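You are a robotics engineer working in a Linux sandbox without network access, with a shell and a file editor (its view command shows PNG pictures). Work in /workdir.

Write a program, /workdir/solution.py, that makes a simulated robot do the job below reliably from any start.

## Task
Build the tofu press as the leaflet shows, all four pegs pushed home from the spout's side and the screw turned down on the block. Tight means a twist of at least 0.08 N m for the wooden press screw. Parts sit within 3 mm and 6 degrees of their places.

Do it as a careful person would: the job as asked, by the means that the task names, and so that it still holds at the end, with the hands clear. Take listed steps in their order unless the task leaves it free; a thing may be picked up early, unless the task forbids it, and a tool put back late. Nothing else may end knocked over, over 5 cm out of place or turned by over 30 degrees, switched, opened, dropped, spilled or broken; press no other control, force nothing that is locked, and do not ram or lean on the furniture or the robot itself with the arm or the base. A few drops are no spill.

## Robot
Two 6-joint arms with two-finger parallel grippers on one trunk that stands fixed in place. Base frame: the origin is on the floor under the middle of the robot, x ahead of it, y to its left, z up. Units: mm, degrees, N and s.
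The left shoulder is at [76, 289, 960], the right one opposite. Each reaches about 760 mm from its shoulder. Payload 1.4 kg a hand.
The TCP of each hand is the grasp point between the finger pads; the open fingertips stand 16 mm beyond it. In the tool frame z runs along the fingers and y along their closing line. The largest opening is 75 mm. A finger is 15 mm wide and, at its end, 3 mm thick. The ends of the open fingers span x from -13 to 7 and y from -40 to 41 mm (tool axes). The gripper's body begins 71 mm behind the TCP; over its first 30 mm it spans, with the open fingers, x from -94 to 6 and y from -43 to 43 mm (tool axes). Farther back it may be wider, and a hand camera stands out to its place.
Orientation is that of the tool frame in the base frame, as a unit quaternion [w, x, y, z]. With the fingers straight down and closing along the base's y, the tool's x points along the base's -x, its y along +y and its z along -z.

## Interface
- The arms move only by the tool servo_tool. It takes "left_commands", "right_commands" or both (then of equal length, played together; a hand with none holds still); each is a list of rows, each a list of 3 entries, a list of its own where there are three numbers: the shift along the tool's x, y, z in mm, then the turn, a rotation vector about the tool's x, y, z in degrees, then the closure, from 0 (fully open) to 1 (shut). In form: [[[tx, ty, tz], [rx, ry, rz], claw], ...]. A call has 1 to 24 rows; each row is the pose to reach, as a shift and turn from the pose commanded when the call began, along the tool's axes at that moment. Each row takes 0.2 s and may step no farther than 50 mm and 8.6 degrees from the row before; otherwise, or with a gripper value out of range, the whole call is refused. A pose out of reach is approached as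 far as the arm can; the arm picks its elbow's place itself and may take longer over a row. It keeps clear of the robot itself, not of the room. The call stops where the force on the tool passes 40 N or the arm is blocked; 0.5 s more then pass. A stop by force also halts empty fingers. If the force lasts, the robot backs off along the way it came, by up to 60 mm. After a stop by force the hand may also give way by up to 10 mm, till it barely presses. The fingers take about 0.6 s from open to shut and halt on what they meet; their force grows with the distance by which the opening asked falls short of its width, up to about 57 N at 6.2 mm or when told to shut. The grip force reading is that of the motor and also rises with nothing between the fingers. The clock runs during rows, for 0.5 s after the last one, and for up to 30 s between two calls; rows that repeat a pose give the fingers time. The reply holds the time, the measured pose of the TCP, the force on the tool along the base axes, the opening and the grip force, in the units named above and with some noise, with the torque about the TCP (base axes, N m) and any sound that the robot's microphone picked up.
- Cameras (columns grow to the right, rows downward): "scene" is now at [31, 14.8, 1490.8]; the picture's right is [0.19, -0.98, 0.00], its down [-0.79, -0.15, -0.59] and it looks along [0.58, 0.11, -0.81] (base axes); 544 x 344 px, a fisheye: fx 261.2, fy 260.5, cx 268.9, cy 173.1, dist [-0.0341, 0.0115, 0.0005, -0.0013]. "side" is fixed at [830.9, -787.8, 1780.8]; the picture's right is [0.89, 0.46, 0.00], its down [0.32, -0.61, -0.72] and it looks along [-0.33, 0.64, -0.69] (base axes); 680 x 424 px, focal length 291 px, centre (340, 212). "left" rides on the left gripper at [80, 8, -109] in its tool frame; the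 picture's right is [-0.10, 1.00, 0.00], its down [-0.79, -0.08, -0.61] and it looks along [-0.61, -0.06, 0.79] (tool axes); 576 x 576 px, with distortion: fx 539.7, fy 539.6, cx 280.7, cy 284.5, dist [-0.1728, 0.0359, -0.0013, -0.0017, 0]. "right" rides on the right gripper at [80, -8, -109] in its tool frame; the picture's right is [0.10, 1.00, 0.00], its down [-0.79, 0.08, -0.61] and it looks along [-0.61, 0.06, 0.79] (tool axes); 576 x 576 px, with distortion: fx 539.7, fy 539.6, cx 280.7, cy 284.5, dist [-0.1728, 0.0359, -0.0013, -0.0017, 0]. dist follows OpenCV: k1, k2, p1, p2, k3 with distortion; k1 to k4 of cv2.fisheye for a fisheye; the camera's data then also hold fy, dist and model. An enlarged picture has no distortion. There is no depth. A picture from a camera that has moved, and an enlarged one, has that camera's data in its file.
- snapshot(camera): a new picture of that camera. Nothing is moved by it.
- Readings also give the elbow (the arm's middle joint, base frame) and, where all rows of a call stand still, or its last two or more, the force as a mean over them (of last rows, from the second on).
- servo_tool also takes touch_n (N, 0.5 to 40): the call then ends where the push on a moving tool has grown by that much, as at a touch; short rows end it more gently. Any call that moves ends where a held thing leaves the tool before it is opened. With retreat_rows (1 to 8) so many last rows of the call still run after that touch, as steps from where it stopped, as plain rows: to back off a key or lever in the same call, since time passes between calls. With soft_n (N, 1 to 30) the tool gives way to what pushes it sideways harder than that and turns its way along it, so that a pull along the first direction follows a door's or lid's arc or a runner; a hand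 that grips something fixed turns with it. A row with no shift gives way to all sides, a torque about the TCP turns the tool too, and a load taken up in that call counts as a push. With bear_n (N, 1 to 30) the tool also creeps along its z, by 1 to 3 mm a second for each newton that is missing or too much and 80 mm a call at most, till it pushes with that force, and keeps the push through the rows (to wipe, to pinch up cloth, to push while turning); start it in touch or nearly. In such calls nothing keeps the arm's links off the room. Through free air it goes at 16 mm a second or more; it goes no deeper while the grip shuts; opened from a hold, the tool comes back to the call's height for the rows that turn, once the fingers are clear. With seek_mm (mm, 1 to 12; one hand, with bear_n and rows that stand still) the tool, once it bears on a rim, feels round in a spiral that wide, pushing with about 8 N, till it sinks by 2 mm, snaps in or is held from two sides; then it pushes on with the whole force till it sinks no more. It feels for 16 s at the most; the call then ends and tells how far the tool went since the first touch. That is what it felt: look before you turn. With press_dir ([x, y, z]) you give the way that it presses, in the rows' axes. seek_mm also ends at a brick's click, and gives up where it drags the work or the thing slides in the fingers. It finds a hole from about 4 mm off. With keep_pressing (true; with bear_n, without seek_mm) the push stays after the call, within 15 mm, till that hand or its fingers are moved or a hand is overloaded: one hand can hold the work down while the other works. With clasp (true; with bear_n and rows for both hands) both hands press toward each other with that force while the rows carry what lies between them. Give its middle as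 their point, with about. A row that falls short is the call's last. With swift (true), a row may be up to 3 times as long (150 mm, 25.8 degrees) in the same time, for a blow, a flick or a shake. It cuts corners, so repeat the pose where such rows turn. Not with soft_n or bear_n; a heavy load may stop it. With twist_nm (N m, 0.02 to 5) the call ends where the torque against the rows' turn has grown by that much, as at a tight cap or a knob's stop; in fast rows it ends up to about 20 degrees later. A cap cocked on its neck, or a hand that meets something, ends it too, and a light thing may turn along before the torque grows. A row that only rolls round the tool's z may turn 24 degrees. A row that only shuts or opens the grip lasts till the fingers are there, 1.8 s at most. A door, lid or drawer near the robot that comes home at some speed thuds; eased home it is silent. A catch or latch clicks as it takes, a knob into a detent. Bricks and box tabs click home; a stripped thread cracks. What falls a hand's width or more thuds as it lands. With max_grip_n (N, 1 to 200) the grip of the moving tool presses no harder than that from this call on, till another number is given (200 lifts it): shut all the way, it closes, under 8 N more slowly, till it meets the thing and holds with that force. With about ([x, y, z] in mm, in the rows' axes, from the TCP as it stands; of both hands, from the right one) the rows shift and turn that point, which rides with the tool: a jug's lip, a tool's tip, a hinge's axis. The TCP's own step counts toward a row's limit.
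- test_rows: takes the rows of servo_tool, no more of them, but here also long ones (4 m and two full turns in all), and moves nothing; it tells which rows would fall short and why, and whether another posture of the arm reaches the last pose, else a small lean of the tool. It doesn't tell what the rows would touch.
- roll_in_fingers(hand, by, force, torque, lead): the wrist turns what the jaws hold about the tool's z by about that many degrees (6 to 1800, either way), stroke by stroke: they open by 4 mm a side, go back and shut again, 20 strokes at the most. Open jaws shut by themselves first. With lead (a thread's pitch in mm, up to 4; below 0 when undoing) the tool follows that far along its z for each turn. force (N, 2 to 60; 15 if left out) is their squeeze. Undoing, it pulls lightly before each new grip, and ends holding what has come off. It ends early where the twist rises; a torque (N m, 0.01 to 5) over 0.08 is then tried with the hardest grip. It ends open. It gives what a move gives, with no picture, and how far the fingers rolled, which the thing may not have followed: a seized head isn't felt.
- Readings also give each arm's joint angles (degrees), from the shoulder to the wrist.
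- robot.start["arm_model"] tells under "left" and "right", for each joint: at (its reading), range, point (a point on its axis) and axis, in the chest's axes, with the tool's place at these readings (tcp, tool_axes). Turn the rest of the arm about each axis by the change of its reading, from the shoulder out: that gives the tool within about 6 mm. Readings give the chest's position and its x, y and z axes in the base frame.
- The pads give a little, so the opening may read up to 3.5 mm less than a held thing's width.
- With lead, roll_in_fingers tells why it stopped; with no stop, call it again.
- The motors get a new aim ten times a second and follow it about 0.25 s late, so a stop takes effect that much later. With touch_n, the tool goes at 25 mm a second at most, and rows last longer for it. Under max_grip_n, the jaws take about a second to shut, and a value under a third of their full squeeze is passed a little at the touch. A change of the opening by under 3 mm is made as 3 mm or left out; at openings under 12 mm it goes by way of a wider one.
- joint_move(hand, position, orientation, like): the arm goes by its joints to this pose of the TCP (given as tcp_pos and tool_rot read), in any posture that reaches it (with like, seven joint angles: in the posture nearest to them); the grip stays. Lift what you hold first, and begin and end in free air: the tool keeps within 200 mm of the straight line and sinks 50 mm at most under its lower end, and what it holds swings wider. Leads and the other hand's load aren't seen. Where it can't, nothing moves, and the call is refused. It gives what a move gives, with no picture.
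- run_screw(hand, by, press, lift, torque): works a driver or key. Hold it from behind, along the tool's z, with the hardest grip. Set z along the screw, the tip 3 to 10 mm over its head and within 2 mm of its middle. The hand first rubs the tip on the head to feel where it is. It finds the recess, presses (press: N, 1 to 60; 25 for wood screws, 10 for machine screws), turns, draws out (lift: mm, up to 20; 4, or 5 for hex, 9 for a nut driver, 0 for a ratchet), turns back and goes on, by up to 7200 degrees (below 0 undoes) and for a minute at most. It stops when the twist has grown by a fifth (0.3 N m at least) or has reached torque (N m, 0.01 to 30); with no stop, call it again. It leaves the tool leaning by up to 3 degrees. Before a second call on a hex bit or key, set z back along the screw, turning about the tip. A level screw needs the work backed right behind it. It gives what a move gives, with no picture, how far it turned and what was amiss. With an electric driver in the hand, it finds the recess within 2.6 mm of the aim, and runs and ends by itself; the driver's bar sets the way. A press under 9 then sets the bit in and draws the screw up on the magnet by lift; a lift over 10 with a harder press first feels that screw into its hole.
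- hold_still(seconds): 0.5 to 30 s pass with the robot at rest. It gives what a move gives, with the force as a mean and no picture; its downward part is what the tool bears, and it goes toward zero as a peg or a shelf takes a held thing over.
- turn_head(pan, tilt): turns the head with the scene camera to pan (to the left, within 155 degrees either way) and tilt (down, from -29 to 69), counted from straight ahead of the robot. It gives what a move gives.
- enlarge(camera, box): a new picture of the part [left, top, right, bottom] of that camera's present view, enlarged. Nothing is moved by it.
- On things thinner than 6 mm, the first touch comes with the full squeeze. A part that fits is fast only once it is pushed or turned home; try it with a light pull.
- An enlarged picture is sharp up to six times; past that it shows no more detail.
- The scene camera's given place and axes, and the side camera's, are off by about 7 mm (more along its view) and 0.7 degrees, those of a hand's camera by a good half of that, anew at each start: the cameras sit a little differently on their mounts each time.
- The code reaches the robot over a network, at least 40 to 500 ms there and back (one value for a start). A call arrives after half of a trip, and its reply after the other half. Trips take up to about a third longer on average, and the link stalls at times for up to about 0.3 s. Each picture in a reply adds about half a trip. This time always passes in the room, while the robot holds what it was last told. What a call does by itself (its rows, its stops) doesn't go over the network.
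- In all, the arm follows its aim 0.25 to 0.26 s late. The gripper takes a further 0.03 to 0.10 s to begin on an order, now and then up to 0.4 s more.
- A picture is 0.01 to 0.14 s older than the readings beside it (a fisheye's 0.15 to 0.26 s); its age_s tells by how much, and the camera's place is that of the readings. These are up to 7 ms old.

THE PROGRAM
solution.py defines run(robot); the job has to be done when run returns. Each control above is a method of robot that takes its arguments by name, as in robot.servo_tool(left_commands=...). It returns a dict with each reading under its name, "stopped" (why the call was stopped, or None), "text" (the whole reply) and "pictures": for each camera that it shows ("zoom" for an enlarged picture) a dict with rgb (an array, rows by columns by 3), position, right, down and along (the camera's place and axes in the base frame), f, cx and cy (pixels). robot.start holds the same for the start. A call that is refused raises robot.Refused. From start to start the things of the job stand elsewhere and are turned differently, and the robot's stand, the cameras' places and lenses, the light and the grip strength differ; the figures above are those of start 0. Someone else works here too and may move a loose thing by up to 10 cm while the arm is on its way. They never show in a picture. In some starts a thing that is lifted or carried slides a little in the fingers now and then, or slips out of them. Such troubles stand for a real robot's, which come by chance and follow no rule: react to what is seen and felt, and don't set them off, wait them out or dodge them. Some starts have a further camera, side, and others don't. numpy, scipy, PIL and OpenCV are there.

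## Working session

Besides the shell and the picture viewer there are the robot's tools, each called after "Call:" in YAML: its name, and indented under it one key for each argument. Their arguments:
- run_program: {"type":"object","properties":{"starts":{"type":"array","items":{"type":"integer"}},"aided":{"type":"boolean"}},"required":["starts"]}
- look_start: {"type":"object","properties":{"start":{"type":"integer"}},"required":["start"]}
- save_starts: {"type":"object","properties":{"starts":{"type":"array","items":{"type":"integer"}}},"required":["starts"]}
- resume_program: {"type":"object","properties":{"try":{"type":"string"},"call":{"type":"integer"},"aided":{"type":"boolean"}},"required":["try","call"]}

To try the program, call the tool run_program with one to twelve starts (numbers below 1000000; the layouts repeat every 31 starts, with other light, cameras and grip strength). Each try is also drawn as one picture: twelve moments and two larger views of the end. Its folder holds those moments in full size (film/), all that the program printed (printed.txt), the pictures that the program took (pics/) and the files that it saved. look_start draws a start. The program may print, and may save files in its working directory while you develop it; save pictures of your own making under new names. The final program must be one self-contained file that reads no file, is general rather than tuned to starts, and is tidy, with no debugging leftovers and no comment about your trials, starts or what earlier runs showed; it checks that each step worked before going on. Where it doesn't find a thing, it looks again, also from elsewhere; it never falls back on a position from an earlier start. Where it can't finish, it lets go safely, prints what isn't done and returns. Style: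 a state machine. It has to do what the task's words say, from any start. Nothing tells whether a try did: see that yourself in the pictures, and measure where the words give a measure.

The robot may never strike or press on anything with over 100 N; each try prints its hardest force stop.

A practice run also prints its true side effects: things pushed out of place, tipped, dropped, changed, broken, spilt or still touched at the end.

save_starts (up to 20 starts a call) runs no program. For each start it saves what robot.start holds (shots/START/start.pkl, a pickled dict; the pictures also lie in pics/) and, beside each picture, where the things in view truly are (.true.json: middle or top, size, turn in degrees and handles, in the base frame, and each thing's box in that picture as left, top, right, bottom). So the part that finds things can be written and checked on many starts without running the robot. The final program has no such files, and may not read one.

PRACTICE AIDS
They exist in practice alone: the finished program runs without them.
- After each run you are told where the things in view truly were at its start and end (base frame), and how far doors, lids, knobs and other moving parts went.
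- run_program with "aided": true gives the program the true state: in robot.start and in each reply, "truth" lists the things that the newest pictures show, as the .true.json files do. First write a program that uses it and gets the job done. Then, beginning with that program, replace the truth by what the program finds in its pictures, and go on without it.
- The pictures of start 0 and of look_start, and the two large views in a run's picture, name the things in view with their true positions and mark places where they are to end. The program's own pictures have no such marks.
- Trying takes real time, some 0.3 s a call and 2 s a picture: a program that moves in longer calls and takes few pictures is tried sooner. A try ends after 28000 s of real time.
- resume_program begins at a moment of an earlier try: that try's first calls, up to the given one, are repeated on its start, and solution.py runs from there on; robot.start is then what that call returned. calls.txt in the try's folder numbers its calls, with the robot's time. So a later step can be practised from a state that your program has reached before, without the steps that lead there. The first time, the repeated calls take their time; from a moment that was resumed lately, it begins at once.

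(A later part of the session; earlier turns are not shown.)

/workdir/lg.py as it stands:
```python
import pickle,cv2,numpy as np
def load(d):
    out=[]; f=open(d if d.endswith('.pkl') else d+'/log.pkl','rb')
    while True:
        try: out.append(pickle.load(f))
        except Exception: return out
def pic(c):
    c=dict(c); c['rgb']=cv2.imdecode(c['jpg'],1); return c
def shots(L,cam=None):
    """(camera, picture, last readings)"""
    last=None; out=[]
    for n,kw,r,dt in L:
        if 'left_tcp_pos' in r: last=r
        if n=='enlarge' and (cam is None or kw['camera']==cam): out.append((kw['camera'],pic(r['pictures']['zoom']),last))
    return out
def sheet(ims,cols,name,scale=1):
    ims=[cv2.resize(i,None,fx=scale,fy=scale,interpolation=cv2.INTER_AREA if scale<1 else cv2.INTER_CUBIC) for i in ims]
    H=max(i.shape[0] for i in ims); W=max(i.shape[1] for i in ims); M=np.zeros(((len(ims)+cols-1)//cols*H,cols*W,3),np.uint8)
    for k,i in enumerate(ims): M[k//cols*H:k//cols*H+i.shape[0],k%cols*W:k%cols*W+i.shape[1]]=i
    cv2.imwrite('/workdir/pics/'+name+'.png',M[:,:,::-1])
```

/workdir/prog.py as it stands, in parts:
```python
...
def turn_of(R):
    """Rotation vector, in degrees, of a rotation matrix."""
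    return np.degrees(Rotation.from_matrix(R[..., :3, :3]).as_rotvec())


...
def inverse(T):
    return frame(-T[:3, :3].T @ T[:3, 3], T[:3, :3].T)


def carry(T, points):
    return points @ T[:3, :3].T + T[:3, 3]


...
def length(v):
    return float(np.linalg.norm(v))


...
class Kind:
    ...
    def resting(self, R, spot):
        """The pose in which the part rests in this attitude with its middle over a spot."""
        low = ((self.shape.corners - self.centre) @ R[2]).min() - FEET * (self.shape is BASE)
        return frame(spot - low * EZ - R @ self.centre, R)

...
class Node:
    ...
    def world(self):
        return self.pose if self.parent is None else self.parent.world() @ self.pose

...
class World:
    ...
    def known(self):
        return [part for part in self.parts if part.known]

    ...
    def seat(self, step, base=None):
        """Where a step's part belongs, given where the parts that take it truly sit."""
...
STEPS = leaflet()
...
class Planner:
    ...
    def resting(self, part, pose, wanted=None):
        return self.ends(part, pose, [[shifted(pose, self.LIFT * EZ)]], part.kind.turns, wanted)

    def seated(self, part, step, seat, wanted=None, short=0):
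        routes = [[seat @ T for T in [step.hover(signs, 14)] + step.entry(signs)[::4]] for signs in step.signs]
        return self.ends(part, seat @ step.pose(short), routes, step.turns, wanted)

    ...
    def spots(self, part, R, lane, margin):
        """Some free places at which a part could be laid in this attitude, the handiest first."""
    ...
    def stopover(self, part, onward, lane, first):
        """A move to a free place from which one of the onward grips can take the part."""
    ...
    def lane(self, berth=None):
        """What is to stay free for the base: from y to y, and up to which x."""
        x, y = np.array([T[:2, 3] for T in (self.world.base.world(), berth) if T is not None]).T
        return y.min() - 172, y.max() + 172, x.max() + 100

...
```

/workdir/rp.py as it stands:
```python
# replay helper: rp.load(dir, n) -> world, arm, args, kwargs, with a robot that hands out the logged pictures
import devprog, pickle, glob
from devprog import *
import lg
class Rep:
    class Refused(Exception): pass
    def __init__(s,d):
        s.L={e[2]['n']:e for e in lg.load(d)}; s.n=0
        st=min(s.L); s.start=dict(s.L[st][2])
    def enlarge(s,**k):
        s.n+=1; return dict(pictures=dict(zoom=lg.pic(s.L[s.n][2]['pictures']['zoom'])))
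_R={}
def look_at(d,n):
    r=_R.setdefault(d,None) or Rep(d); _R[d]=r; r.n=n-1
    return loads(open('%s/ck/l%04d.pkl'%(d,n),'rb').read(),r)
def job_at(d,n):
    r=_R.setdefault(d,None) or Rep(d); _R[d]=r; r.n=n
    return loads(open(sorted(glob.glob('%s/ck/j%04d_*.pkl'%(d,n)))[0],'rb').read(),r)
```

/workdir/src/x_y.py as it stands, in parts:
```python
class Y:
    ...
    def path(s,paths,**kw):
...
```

```bash
cd /workdir && for r in 3 32 43; do awk '/PLAN screw.*step 14/{f=1} f' runs/016_start$r/dev.txt | grep -E "ENTER|PRESS|OBSERVE|SEATED|STATE|STROKE" | cut -c1-130 | head -9; echo; done; cat tr.py; sed -n 110,359p src/30_belief.py
```

```text
 564 1039.4   OBSERVE rel [ 1.9  2.4 17.8] [-0.5 -0.4  0.4] tips [ 1.9  2.4 17.8]
 566 1044.3   ENTER rel [ 1.4 -1.1 10.6] [-0.2 -0.5 -0.1] tips [ 1.4 -1.1 10.6]
 567 1045.7   PRESS rel [ 2.3 -0.2  2.5] [-0.2 -0.1  0.3] tips [ 2.3 -0.2  2.5]
 569 1045.7   OBSERVE rel [ 1.  -1.1  3.3] [-0.5 -0.3  0.2] tips [ 1.  -1.1  3.3]
 570 1048.6   PRESS rel [ 0.3 -0.1 -3. ] [ 0.1 -0.2 -0.1] tips [ 0.3 -0.1 -3. ]
 572 1048.6   OBSERVE rel [ 0.5 -0.1 -2.6] [-0.2 -0.3 -0.1] tips [ 0.5 -0.1 -2.6]
 576 1054.8 SEATED screw [ 1.1  0.3 -3.7] [-0.2 -0.1 -0. ]
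 589 1076.9 STATE pegs [-0.7 -0.2  0.2  0.1] room 12.5 snug True tight False
 593 1084.8 STATE pegs [-0.8 -1.4  0.1  0. ] room 12.6 snug True tight False

 562  906.5   OBSERVE rel [-0.2 -1.4 20.1] [-0.7 -0.6 -0. ] tips [-0.2 -1.4 20.1]
 563  909.0   ENTER rel [ 2.8 -1.1  9.9] [-0.2 -0.5 -0.1] tips [ 2.8 -1.1  9.9]
 564  910.1   PRESS rel [1.7 0.4 5.3] [-0.1 -0.7 -0.1] tips [1.7 0.4 5.3]
 566  910.1   OBSERVE rel [1.3 0.7 7.6] [-0.  -0.7 -0.2] tips [1.3 0.7 7.6]
 568  917.7   PRESS rel [-1.3  1.7 -5.1] [0.3 0.7 0.2] tips [-1.3  1.7 -5.1]
 570  917.7   OBSERVE rel [-2.1  2.8 -2.9] [0.4 0.8 0.3] tips [-2.1  2.8 -2.9]
 574  922.4 SEATED screw [-0.1  0.6 -3.3] [-0.   0.2  0.1]
 589  946.4 STATE pegs [ 0.4  0.3 -0.7 -0.6] room 13.4 snug True tight False
 593  954.0 STATE pegs [ 0.5  0.4 -1.1  0. ] room 13.2 snug True tight False

 695 1217.4   OBSERVE rel [ 0.3  1.8 16.9] [-0.2  0.3  0.1] tips [ 0.3  1.8 16.9]
 697 1221.8   ENTER rel [ 0.1 -0.1  7.8] [-0.2  0.2  0.2] tips [ 0.1 -0.1  7.8]
 698 1223.2   PRESS rel [-1.9  1.3 -3.2] [-0.3  0.5  0.3] tips [-1.9  1.3 -3.2]
 700 1223.2   OBSERVE rel [-0.8  0.1 -3.4] [0.1 0.2 0. ] tips [-0.8  0.1 -3.4]
 704 1229.4 SEATED screw [ 1.4 -0.1 -3.4] [-0.1  0.3  0. ]
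 736 1295.2 STATE pegs [ 0.4 -0.6  0.5  0.4] room 7.9 snug False tight False
 740 1302.5 STATE pegs [0.5 2.4 0.2 1.8] room 6.4 snug False tight False
 785 1395.9 STATE pegs [ 0.5 -0.9  0.2  0.2] room 2.2 snug False tight False
 789 1403.2 STATE pegs [ 0.5  1.3  0.4 -0.1] room 1.9 snug False tight False

import sys,lg
d,name=sys.argv[1:3]; a,b=int(sys.argv[3]),int(sys.argv[4]); last=None
for _,kw,r,_ in lg.load('runs/'+d):
    if a<=r['n']<=b and r.get('truth'):
        s=[(t['centre'],t['yaw'],t['tilt']) for t in r['truth'] if name in t['name']]
        if s!=last and s: print(r['n'],' '.join('%d,%d,%d/%d/%d'%(*c,y,t) for c,y,t in s)); last=s
        return (cov + cov.T) / 2


# ---------------------------------------------------------------- pictures

def camera_pose(data):
    axes = np.c_[data["right"], data["down"], data["along"]]
    return frame(data["position"], Rotation.from_matrix(axes).as_matrix())


def sample(image, x, y):
    shape = x.shape
    x, y = (a.astype(np.float32).reshape(shape[0], -1) for a in (x, y))
    values = cv2.remap(image, x, y, cv2.INTER_LINEAR, borderMode=cv2.BORDER_REPLICATE)
    return values.reshape(shape + image.shape[2:])


class Picture:
    """An undistorted picture, with maps of its wooden colour and of its edges."""
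    COARSE = 3

    def __init__(self, data, eye):
        self.eye, self.f, self.centre = eye, data["f"], vec(data["cx"], data["cy"]) - 0.5
        self.rgb = cv2.GaussianBlur(data["rgb"].astype(np.float32), (0, 0), 0.8)
        self.size = vec(*self.rgb.shape[1::-1])
        red, green, blue = cv2.split(cv2.GaussianBlur(self.rgb, (0, 0), 1.0))
        self.warmth = (red - 0.5 * green - 0.5 * blue) / (red + green + blue + 20)
        self.wood = np.clip((self.warmth - 0.015) / 0.04, 0, 1)
        self.noise = float(np.median(np.linalg.norm(self.rgb[2::6, ::6] - self.rgb[:-2:6, ::6], axis=2)))
        self.maps = None

    def project(self, points):
        eye = self.eye.world()
        local = (points - eye[:3, 3]) @ eye[:3, :3]
        depth = np.maximum(local[..., 2:], 1.0)
        return self.centre + self.f * local[..., :2] / depth, depth[..., 0]

    def holds(self, pixels, margin=4):
        return ((pixels > margin) & (pixels < self.size - 1 - margin)).all(-1)

    def oriented(self):
        """Shrunk maps: edge strength for eight directions, then the wooden colour."""
        if self.maps is None:
            scale = 1 / self.COARSE
            small = cv2.resize(self.rgb, None, fx=scale, fy=scale, interpolation=cv2.INTER_AREA)
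            gx, gy = cv2.Sobel(small, -1, 1, 0, scale=0.25), cv2.Sobel(small, -1, 0, 1, scale=0.25)
            xx, xy, yy = (gx * gx).sum(2), (gx * gy).sum(2), (gy * gy).sum(2)
            norm = xx + yy + (0.16 * small.mean(2)) ** 2 + (2 * self.noise) ** 2 + 4
            maps = []
            for angle in np.arange(8) * np.pi / 4:
                aligned = np.maximum(np.float32(np.cos(angle)) * (xx - yy) + np.float32(2 * np.sin(angle)) * xy, 0)
                strength = (aligned / norm) ** 2
                maps.append(cv2.GaussianBlur(strength, (0, 0), 0.7) - 0.7 * cv2.blur(strength, (11, 11)))
            maps.append(cv2.resize(self.wood, small.shape[1::-1], interpolation=cv2.INTER_AREA))
            self.maps = np.array(maps, np.float32)
        return self.maps

    def edges_near(self, marks, reach):
        """Offsets along each mark's normal at which the picture has edges, and how likely each is the mark's."""
        steps = np.arange(-reach - 2, reach + 3.0)
        x, y = (marks.pixel[:, k, None] + marks.normal[:, k, None] * steps for k in (0, 1))
        dx, dy = -2 * marks.normal[:, 1:], 2 * marks.normal[:, :1]
        profile = (sample(self.rgb, x, y) + sample(self.rgb, x + dx, y + dy) + sample(self.rgb, x - dx, y - dy)) / 3
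        rise = profile[:, 2:] - profile[:, :-2]
        slope = np.sqrt(np.einsum("ijk,ijk->ij", rise, rise))
        before, here, after = slope[:, :-2], slope[:, 1:-1], slope[:, 2:]
        peak = (here > before) & (here >= after)
        offsets = steps[2:-2] + 0.5 * (before - after) / np.minimum(before - 2 * here + after, -1e-3) * peak
        weight = peak * here ** 2 / (here ** 2 + (0.06 * profile[:, 2:-2, 1]) ** 2 + (1.8 * self.noise) ** 2 + 1)
        wood = sample(self.wood, x, y)
        match = np.where(marks.wooden[:, None], wood, 1 - wood)
        light = profile.sum(2)
        darker = np.clip((0.8 * light[:, 4:] - light[:, :-4]) / (0.2 * light[:, 4:] + 1), 0, 1)
        weight *= 0.1 + 0.9 * np.where(marks.dark[:, None], darker, match[:, :-4])
        weight *= np.where(marks.outline[:, None], 1, 0.1 + 0.9 * match[:, 4:])
        hue = profile / (light[..., None] + 20)
        inner, outer = (hue[:, np.clip(np.arange(2, len(steps) - 2) + k, 0, len(steps) - 1)] for k in (-4, 4))
        weight *= np.where(marks.glossy[:, None], np.clip(np.abs(inner - outer).sum(2) / 0.09, 0.4, 1), 1)
        weight *= self.holds(np.stack([x[:, 2:-2], y[:, 2:-2]], -1), 2)
        best = np.argsort(-weight, axis=1)[:, :4]
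        return np.take_along_axis(offsets, best, 1), np.take_along_axis(weight, best, 1)


class Marks:
    """Points on the model's edges that a picture should show."""
    SPACING = 7.0

    def __init__(self, picture, bodies, covers, margin=4):
        self.picture, self.bodies = picture, bodies
        self.origin = picture.eye.world()[:3, 3]
        poses = {body: body.world() for body in [*bodies, *covers]}
        poses = {body: T for body, T in poses.items() if self._in_view(carry(T, body.shape.corners), margin)}
        blocks = [np.zeros((0, 12))]
        for index, body in enumerate(bodies):
            if body in poses:
                blocks.append(self._of_body(index, body, poses[body], margin))
        rows = np.vstack(blocks)
        lifted = rows[:, 0:3] + 0.25 * rows[:, 6:9]
        for body, T in poses.items():
            back = inverse(T)
            hidden = body.shape.hides(carry(back, self.origin), carry(back, lifted))
            if body.shape.tint == "finger" and body in bodies:
                hidden &= rows[:, 11] != bodies.index(body)
            rows, lifted = rows[~hidden], lifted[~hidden]
        self.point, self.outline, self.wooden = rows[:, 0:3], rows[:, 9] > 0, rows[:, 10] > 0
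        self.owner = rows[:, 11].astype(int)
        tints = np.array([body.shape.tint for body in bodies])[self.owner]
        self.dark, self.glossy = tints == "finger", (tints == "red") & self.outline
        self.pixel, self.depth = picture.project(self.point)
        along = unit(picture.project(self.point + 0.1 * rows[:, 3:6])[0] - self.pixel)
        self.normal = np.c_[-along[:, 1], along[:, 0]]
        outward = picture.project(self.point + 0.1 * rows[:, 6:9])[0] - self.pixel
        self.normal *= np.where((outward * self.normal).sum(1) < 0, -1, 1)[:, None]

    def _in_view(self, corners, margin):
        pixels, depth = self.picture.project(corners)
        return depth.max() > 20 and (pixels.max(0) > margin).all() and (pixels.min(0) < self.picture.size - margin).all()

    def _of_body(self, index, body, T, margin):
        rows = body.shape.outline(carry(inverse(T), self.origin))
        points, tangents = carry(T, rows[:, 0:3]), rows[:, 3:6] @ T[:3, :3].T
        pixels, depth = self.picture.project(points)
        pitch = np.linalg.norm(self.picture.project(points + Shape.STEP * tangents)[0] - pixels, axis=1)
        stride = np.maximum(np.round(self.SPACING / np.maximum(pitch, 0.1)), 1)
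        keep = (rows[:, 13] % stride == stride // 2) & (depth > 30) & self.picture.holds(pixels, margin)
        outward = (rows[:, 6:9] + rows[:, 9:12]) @ T[:3, :3].T
        wooden = body.shape.tint not in ("green", "finger")
        return np.c_[points, tangents, outward, rows[:, 12], np.tile([wooden, index], (len(rows), 1))][keep]

    def response(self, belief, direction, chosen=slice(None)):
        """Pixels that each mark moves along a direction for each number of the state."""
        picture, point, owner = self.picture, self.point[chosen], self.owner[chosen]
        slant = (direction * (self.pixel[chosen] - picture.centre)).sum(1) / picture.f
        gradient = np.c_[direction, -slant] @ picture.eye.world()[:3, :3].T * (picture.f / self.depth[chosen, None])
        local = np.c_[gradient, np.cross(point - self.origin, gradient)]
        rows = np.zeros((len(point), len(belief.cov)))
        for index in np.unique(owner):
            own = owner == index
            rows[own] = local[own] @ belief.relative(self.bodies[index], picture.eye, self.origin)
        return rows


class Fit:
    """Fits the belief to the edges in one picture."""
    PIXEL = 2.5

    def __init__(self, belief, picture, bodies, covers=()):
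        self.belief, self.picture, self.bodies, self.covers = belief, picture, list(bodies), covers
        self.moved = np.zeros(len(belief.cov))
        self.after = belief.cov
        self.score, self.count, self.spread = {}, {}, 0.0

    def _solve(self, rows, weight, residual):
        """The further step of the state that weighs these residuals against what was known before."""
        used = np.flatnonzero(np.abs(rows).sum(0) > 1e-9)
        rows, cov = rows[:, used], self.belief.cov
        information = rows.T @ (rows * weight[:, None])
        mixing = np.linalg.inv(np.eye(len(used)) + information @ cov[np.ix_(used, used)])
        spread = cov[:, used] @ mixing
        self.after = cov - spread @ information @ cov[used]
        return spread @ (rows.T @ (weight * residual) + information @ self.moved[used]) - self.moved

    def _apply(self, step):
        self.belief.nudge(step)
        self.moved += step

    def jump(self, rng):
        """Start from a random state that the belief allows."""
        values, axes = np.linalg.eigh(self.belief.cov)
        self._apply(axes @ (np.sqrt(np.maximum(values, 0)) * rng.normal(size=len(values))))

    def search(self, group, least=5.0):
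        """Slide and roll a group's marks over the picture, as far as they are in doubt, to where they fit best."""
        marks = Marks(self.picture, self.bodies, self.covers, margin=-10)
        chosen = np.flatnonzero(np.isin(marks.owner, [self.bodies.index(body) for body in group]))
        if len(chosen) < 12:
            return
        chosen = chosen[::len(chosen) // 260 + 1]
        pixel, normal = marks.pixel[chosen], marks.normal[chosen]
        arm = pixel - pixel.mean(0)
        radius = np.sqrt((arm ** 2).sum(1).mean())
        swirl = np.c_[-arm[:, 1], arm[:, 0]] / radius
        across, down = (marks.response(self.belief, np.tile(e, (len(chosen), 1)), chosen) for e in np.eye(2))
        modes = np.array([across.mean(0), down.mean(0), (swirl[:, 0] @ across + swirl[:, 1] @ down) / len(chosen)])
        cov = modes @ self.after @ modes.T + np.diag([least ** 2, least ** 2, 1.0])
        self.spread = max(self.spread, np.sqrt(cov.diagonal().max()))
        cell, maps = self.picture.COARSE, self.picture.oriented()
        span = np.minimum(np.ceil(2.8 * np.sqrt(np.diag(cov)[:2]) / cell), 40).astype(int)
        pad = span.max() + 30
        maps = np.pad(maps, ((0, 0), (pad, pad), (pad, pad)))
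        maps[8, :pad], maps[8, -pad:], maps[8, :, :pad], maps[8, :, -pad:] = 0.6, 0.6, 0.6, 0.6
        windows = np.lib.stride_tricks.sliding_window_view(maps, (2 * span[1] + 1, 2 * span[0] + 1), (1, 2))
        shifts = np.stack(np.meshgrid(*[np.arange(-s, s + 1.0) * cell for s in span]), -1)
        layer = np.round(np.arctan2(normal[:, 1], normal[:, 0]) * 8 / np.pi).astype(int) % 8
        sign = np.where(marks.wooden[chosen], 1, -1).astype(np.float32)
        turns = min(int(2.5 * np.sqrt(cov[2, 2]) / 4), 7)
        best = (-np.inf, None)
        for roll in np.arange(-turns, turns + 1) * 4.0:
            spot = pixel + roll * swirl
            on, inside = ((np.round((p + 0.5) / cell - 0.5).astype(int) + pad - span) for p in (spot, spot - 4 * normal))
            score = windows[layer, on[:, 1], on[:, 0]].mean(0)
            score += 0.3 * np.tensordot(sign, windows[8, inside[:, 1], inside[:, 0]], 1) / len(sign)
            offset = np.dstack([shifts, np.full(score.shape, roll)])
            score -= 0.006 * np.einsum("ijk,kl,ijl->ij", offset, np.linalg.inv(cov), offset)
            if score.max() > best[0]:
                best = (score.max(), offset.reshape(-1, 3)[score.argmax()])
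        self._hold(modes, best[1])

    def _hold(self, modes, offset):
        cov = self.after
        gain = cov @ modes.T @ np.linalg.inv(modes @ cov @ modes.T + np.diag([1.0, 1.0, 4.0]))
        self._apply(gain @ offset)
        self.after = cov - gain @ modes @ cov

    def refine(self, widths):
        """Pull the marks onto the edges near them, with ever narrower windows (pixels)."""
        for width in widths:
            marks = Marks(self.picture, self.bodies, self.covers)
            if len(marks.point) < 6:
                self.after, self.score, self.count = self.belief.cov, {}, {}
                return
            offsets, likely = self.picture.edges_near(marks, int(2.5 * width + 1))
            rows = marks.response(self.belief, marks.normal)
            step = np.zeros(len(self.moved))
            for narrow in (1.0, 0.8, 0.65):
                share = likely * np.exp(-0.5 * ((offsets - (rows @ step)[:, None]) / (width * narrow)) ** 2)
                total = share.sum(1)
                residual = (share * offsets).sum(1) / (total + 1e-9)
                step = self._solve(rows, total / (total + 0.15) / self.PIXEL ** 2, residual)
            self._apply(step)
        near = (likely * np.exp(-0.5 * ((offsets - (rows @ step)[:, None]) / 1.3) ** 2)).max(1)
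        for index, body in enumerate(self.bodies):
            self.count[body] = int((marks.owner == index).sum())
            self.score[body] = float(near[marks.owner == index].mean()) if self.count[body] else 0.0

    def total(self):
        count = sum(self.count.values())
        return sum(self.score[body] * self.count[body] for body in self.count) / max(count, 1)

    def scores(self):
        """The score of each body of which enough is in view."""
        return {body: self.score[body] for body in self.count if self.count[body] >= 10}

    def merit(self, singles):
        """The total, in which some bodies count as much as all the others."""
        scores = [score for body, score in self.scores().items() if body in singles]
        return (self.total() + min(scores + [self.total()])) / 2

    def keep(self):
        self.belief.cov = (self.after + self.after.T) / 2
```

```bash
cd /workdir && cat > g1.py <<'EOF'
from rp import *
import time
job=job_at('runs/016_start39',177); w=job.world; pl=job.planner
part=[p for p in w.parts if p.name=='grate'][0]; step=STEPS[4]
print(w.base.world()[:3,3], part.middle, turn_of(part.world()))
first=pl.resting(part,part.world()); print('first',np.isfinite(first.costs).sum(1))
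on=pl.seated(part,step,w.seat(step)).costs; print('onward',np.isfinite(on).sum(1), on.min(1))
g=part.kind.grips
for k in range(2):
    for i in np.flatnonzero(np.isfinite(on[k]))[:8]: print(k,i,g[0][i][:3,3],g[0][i][:3,2],g[0][i][:3,1],on[k,i],first.costs[k,i])
t=time.time(); m=pl.stopover(part,on,pl.lane(),first); print(m and (m.cost,m.arm.name,m.end[:3,3]),time.time()-t)
print([ (p.name,p.middle) for p in w.known()])
print([len(pl.spots(part,R,pl.lane(),15)) for R in part.kind.attitudes])
EOF
OMP_NUM_THREADS=1 python g1.py; cat > g2.py <<'EOF'
from rp import *
import glob,os,sys
import collections
out=collections.defaultdict(list)
for d in sorted(glob.glob('runs/016_*')):
    for f in sorted(glob.glob(d+'/ck/j*_choose.pkl')):
        n=int(os.path.basename(f)[1:5]); job=job_at(d,n); w=job.world
        for p in w.parts:
            if p.step:
                off=inverse(w.seat(p.step))@p.world()@inverse(p.twin)
                dis=carry(off,p.kind.probes)-p.kind.probes
                way=p.step.way
                out[p.name].append((np.abs(dis@way).max(), length(dis.mean(0)*(1-np.abs(way))), np.degrees(np.arccos(min(way@off[:3,:3]@way,1))), length(turn_of(off)),int(d[14:]),n))
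for k,v in out.items():
    v=np.array(v); print(k,len(v),'50/90/97/max',*[np.percentile(v[:,i],[50,90,97,100]) for i in range(4)])
    for i in range(3):
        j=v[:,i].argmax(); print('    ',i,v[j])
EOF
OMP_NUM_THREADS=1 python g2.py
```

```text
[468.5  58.  745. ] [ 407.7 -238.3  750.4] [-0.  -0.1 -4.9]
first [0 0]
onward [10  2] [1.1 1.4]
0 38 [ 0.  -1.9 18.8] [ 0.   0.2 -1. ] [-1. -0. -0.] 1.424456485792843 inf
0 41 [ 0.  -3.8 18.3] [ 0.   0.3 -0.9] [-1. -0. -0.] 1.5581278514456138 inf
0 44 [ 0.  -5.5 17.5] [ 0.   0.5 -0.9] [-1. -0. -0.] 1.3983369804081818 inf
0 97 [ 0.   5.5 17.5] [ 0.  -0.5 -0.9] [1. 0. 0.] 1.3983369804081818 inf
0 100 [ 0.   3.8 18.3] [ 0.  -0.3 -0.9] [1. 0. 0.] 1.5581278514456183 inf
0 103 [ 0.   1.9 18.8] [ 0.  -0.2 -1. ] [1. 0. 0.] 1.424456485792843 inf
0 150 [ 0.  10.2 18.3] [ 0.   0.3 -0.9] [-1. -0. -0.] 1.9059574476158583 inf
0 206 [ 0.  17.8 18.3] [ 0.  -0.3 -0.9] [1. 0. 0.] 1.9059574476158014 inf
1 44 [ 0.  -5.5 17.5] [ 0.   0.5 -0.9] [-1. -0. -0.] 1.3983369804081505 inf
1 97 [ 0.   5.5 17.5] [ 0.  -0.5 -0.9] [1. 0. 0.] 1.3983369804081505 inf
None 11.588481903076172
[('right tray', array([ 508.6, -280.3,  747.2])), ('base', array([457.2,  58.8, 774.6])), ('beam', array([ 505.8, -372.9,  753.3])), ('grate', array([ 407.7, -238.3,  750.4])), ('upright', array([ 650.6, -251.1,  752.3])), ('upright', array([ 588.5, -246.8,  752.3])), ('lid', array([ 505.2, -238.6,  771.9])), ('long board', array([423.1,  60.2, 797.8])), ('long board', array([515. ,  56.8, 797.1])), ('end board', array([466. , -12.7, 802.4])), ('end board', array([472. , 129.8, 801.4])), ('screw', array([ 414.7, -460.8,  751.3])), ('block', array([444.3, 289.6, 755.3])), ('peg', array([419.8, 478.2, 748.5])), ('peg', array([417.5, 434. , 749.8])), ('peg', array([415.5, 389.3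, 751.9])), ('peg', array([414.1, 344.1, 751.9]))]
[16, 16, 16, 16, 16, 16, 16, 16, 16, 16, 16, 16, 16, 16, 16, 16, 16, 16]
long board 677 50/90/97/max [0.4 0.8 1.1 6.7] [0.6 0.9 1.  7. ] [ 0.1  0.4  0.6 13.7] [ 0.2  0.4  0.9 13.7]
     0 [  6.7   6.5   1.5   1.9  33.  157. ]
     1 [ 2.6  7.  13.7 13.7 37.  70. ]
     2 [ 2.6  7.  13.7 13.7 37.  70. ]
end board 619 50/90/97/max [0.5 0.9 1.3 4.8] [0.8 1.3 1.5 1.8] [0.2 0.4 0.6 3.5] [0.3 0.5 0.8 3.5]
     0 [  4.8   1.6   3.    3.   45.  186. ]
     1 [  0.7   1.8   0.2   0.2   3.  909. ]
     2 [  4.7   1.5   3.5   3.5  45.  160. ]
grate 286 50/90/97/max [0.7 1.4 1.4 2. ] [1.3 2.  2.1 2.1] [0.4 0.8 0.8 0.8] [0.4 0.8 0.8 0.8]
     0 [  2.    1.3   0.8   0.8  45.  213. ]
     1 [  0.9   2.1   0.4   0.5  32.  784. ]
     2 [  2.    1.3   0.8   0.8  45.  213. ]
lid 276 50/90/97/max [0.7 1.5 1.9 2.4] [1.1 2.3 2.5 2.7] [0.4 0.8 1.  1.2] [0.5 0.9 1.  1.2]
     0 [   2.4    1.     0.7    0.7   45.  1079. ]
     1 [  1.4   2.7   1.    1.   41.  907. ]
     2 [  2.2   2.6   1.2   1.2  41.  992. ]
block 266 50/90/97/max [0.5 1.  1.3 1.4] [0.7 1.3 1.7 2. ] [1.5 2.9 3.1 3.2] [1.5 3.  3.1 3.2]
     0 [  1.4   0.4   0.4   0.4  43.  255. ]
     1 [   0.4    2.     2.8    2.8   45.  1079. ]
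     2 [  0.2   0.5   3.2   3.2  45.  565. ]
upright 480 50/90/97/max [0.3 0.6 0.8 1.5] [0.7 1.1 1.2 1.4] [0.2 0.4 0.5 1.2] [0.3 0.5 0.7 1.6]
     0 [  1.5   1.2   0.2   0.4  38.  835. ]
     1 [  0.3   1.4   0.2   0.2  40.  878. ]
     2 [  0.9   1.1   1.2   1.6  36.  688. ]
peg 662 50/90/97/max [ 0.5  1.5  7.1 30.4] [0.5 1.2 1.8 2.9] [0.3 1.3 3.4 4.7] [0.3 1.3 3.4 4.7]
     0 [ 30.4   0.3   0.2   0.2  37.  583. ]
     1 [ 23.2   2.9   3.4   3.4  37.  601. ]
     2 [  6.8   1.8   4.7   4.7  36.  688. ]
beam 160 50/90/97/max [0.9 1.8 5.1 8.1] [ 0.8  1.6 17.2 18.1] [0.4 0.9 3.7 4.3] [0.5 0.9 5.3 6.7]
     0 [  8.1  18.1   3.8   5.6  36.  688. ]
     1 [  8.1  18.1   3.8   5.6  36.  688. ]
     2 [  7.6  15.4   4.3   6.7  36.  513. ]
screw 118 50/90/97/max [ 9.  15.5 16.9 18.3] [ 0.6  1.3  1.6 10.7] [0.7 1.4 2.4 3.1] [ 90.5 170.2 176.3 176.6]
     0 [  18.3    1.4    0.8    8.6   32.  1123. ]
     1 [  1.2  10.7   0.4   0.5  36.  576. ]
     2 [ 14.    1.1   3.1   4.3  40.  951. ]
```

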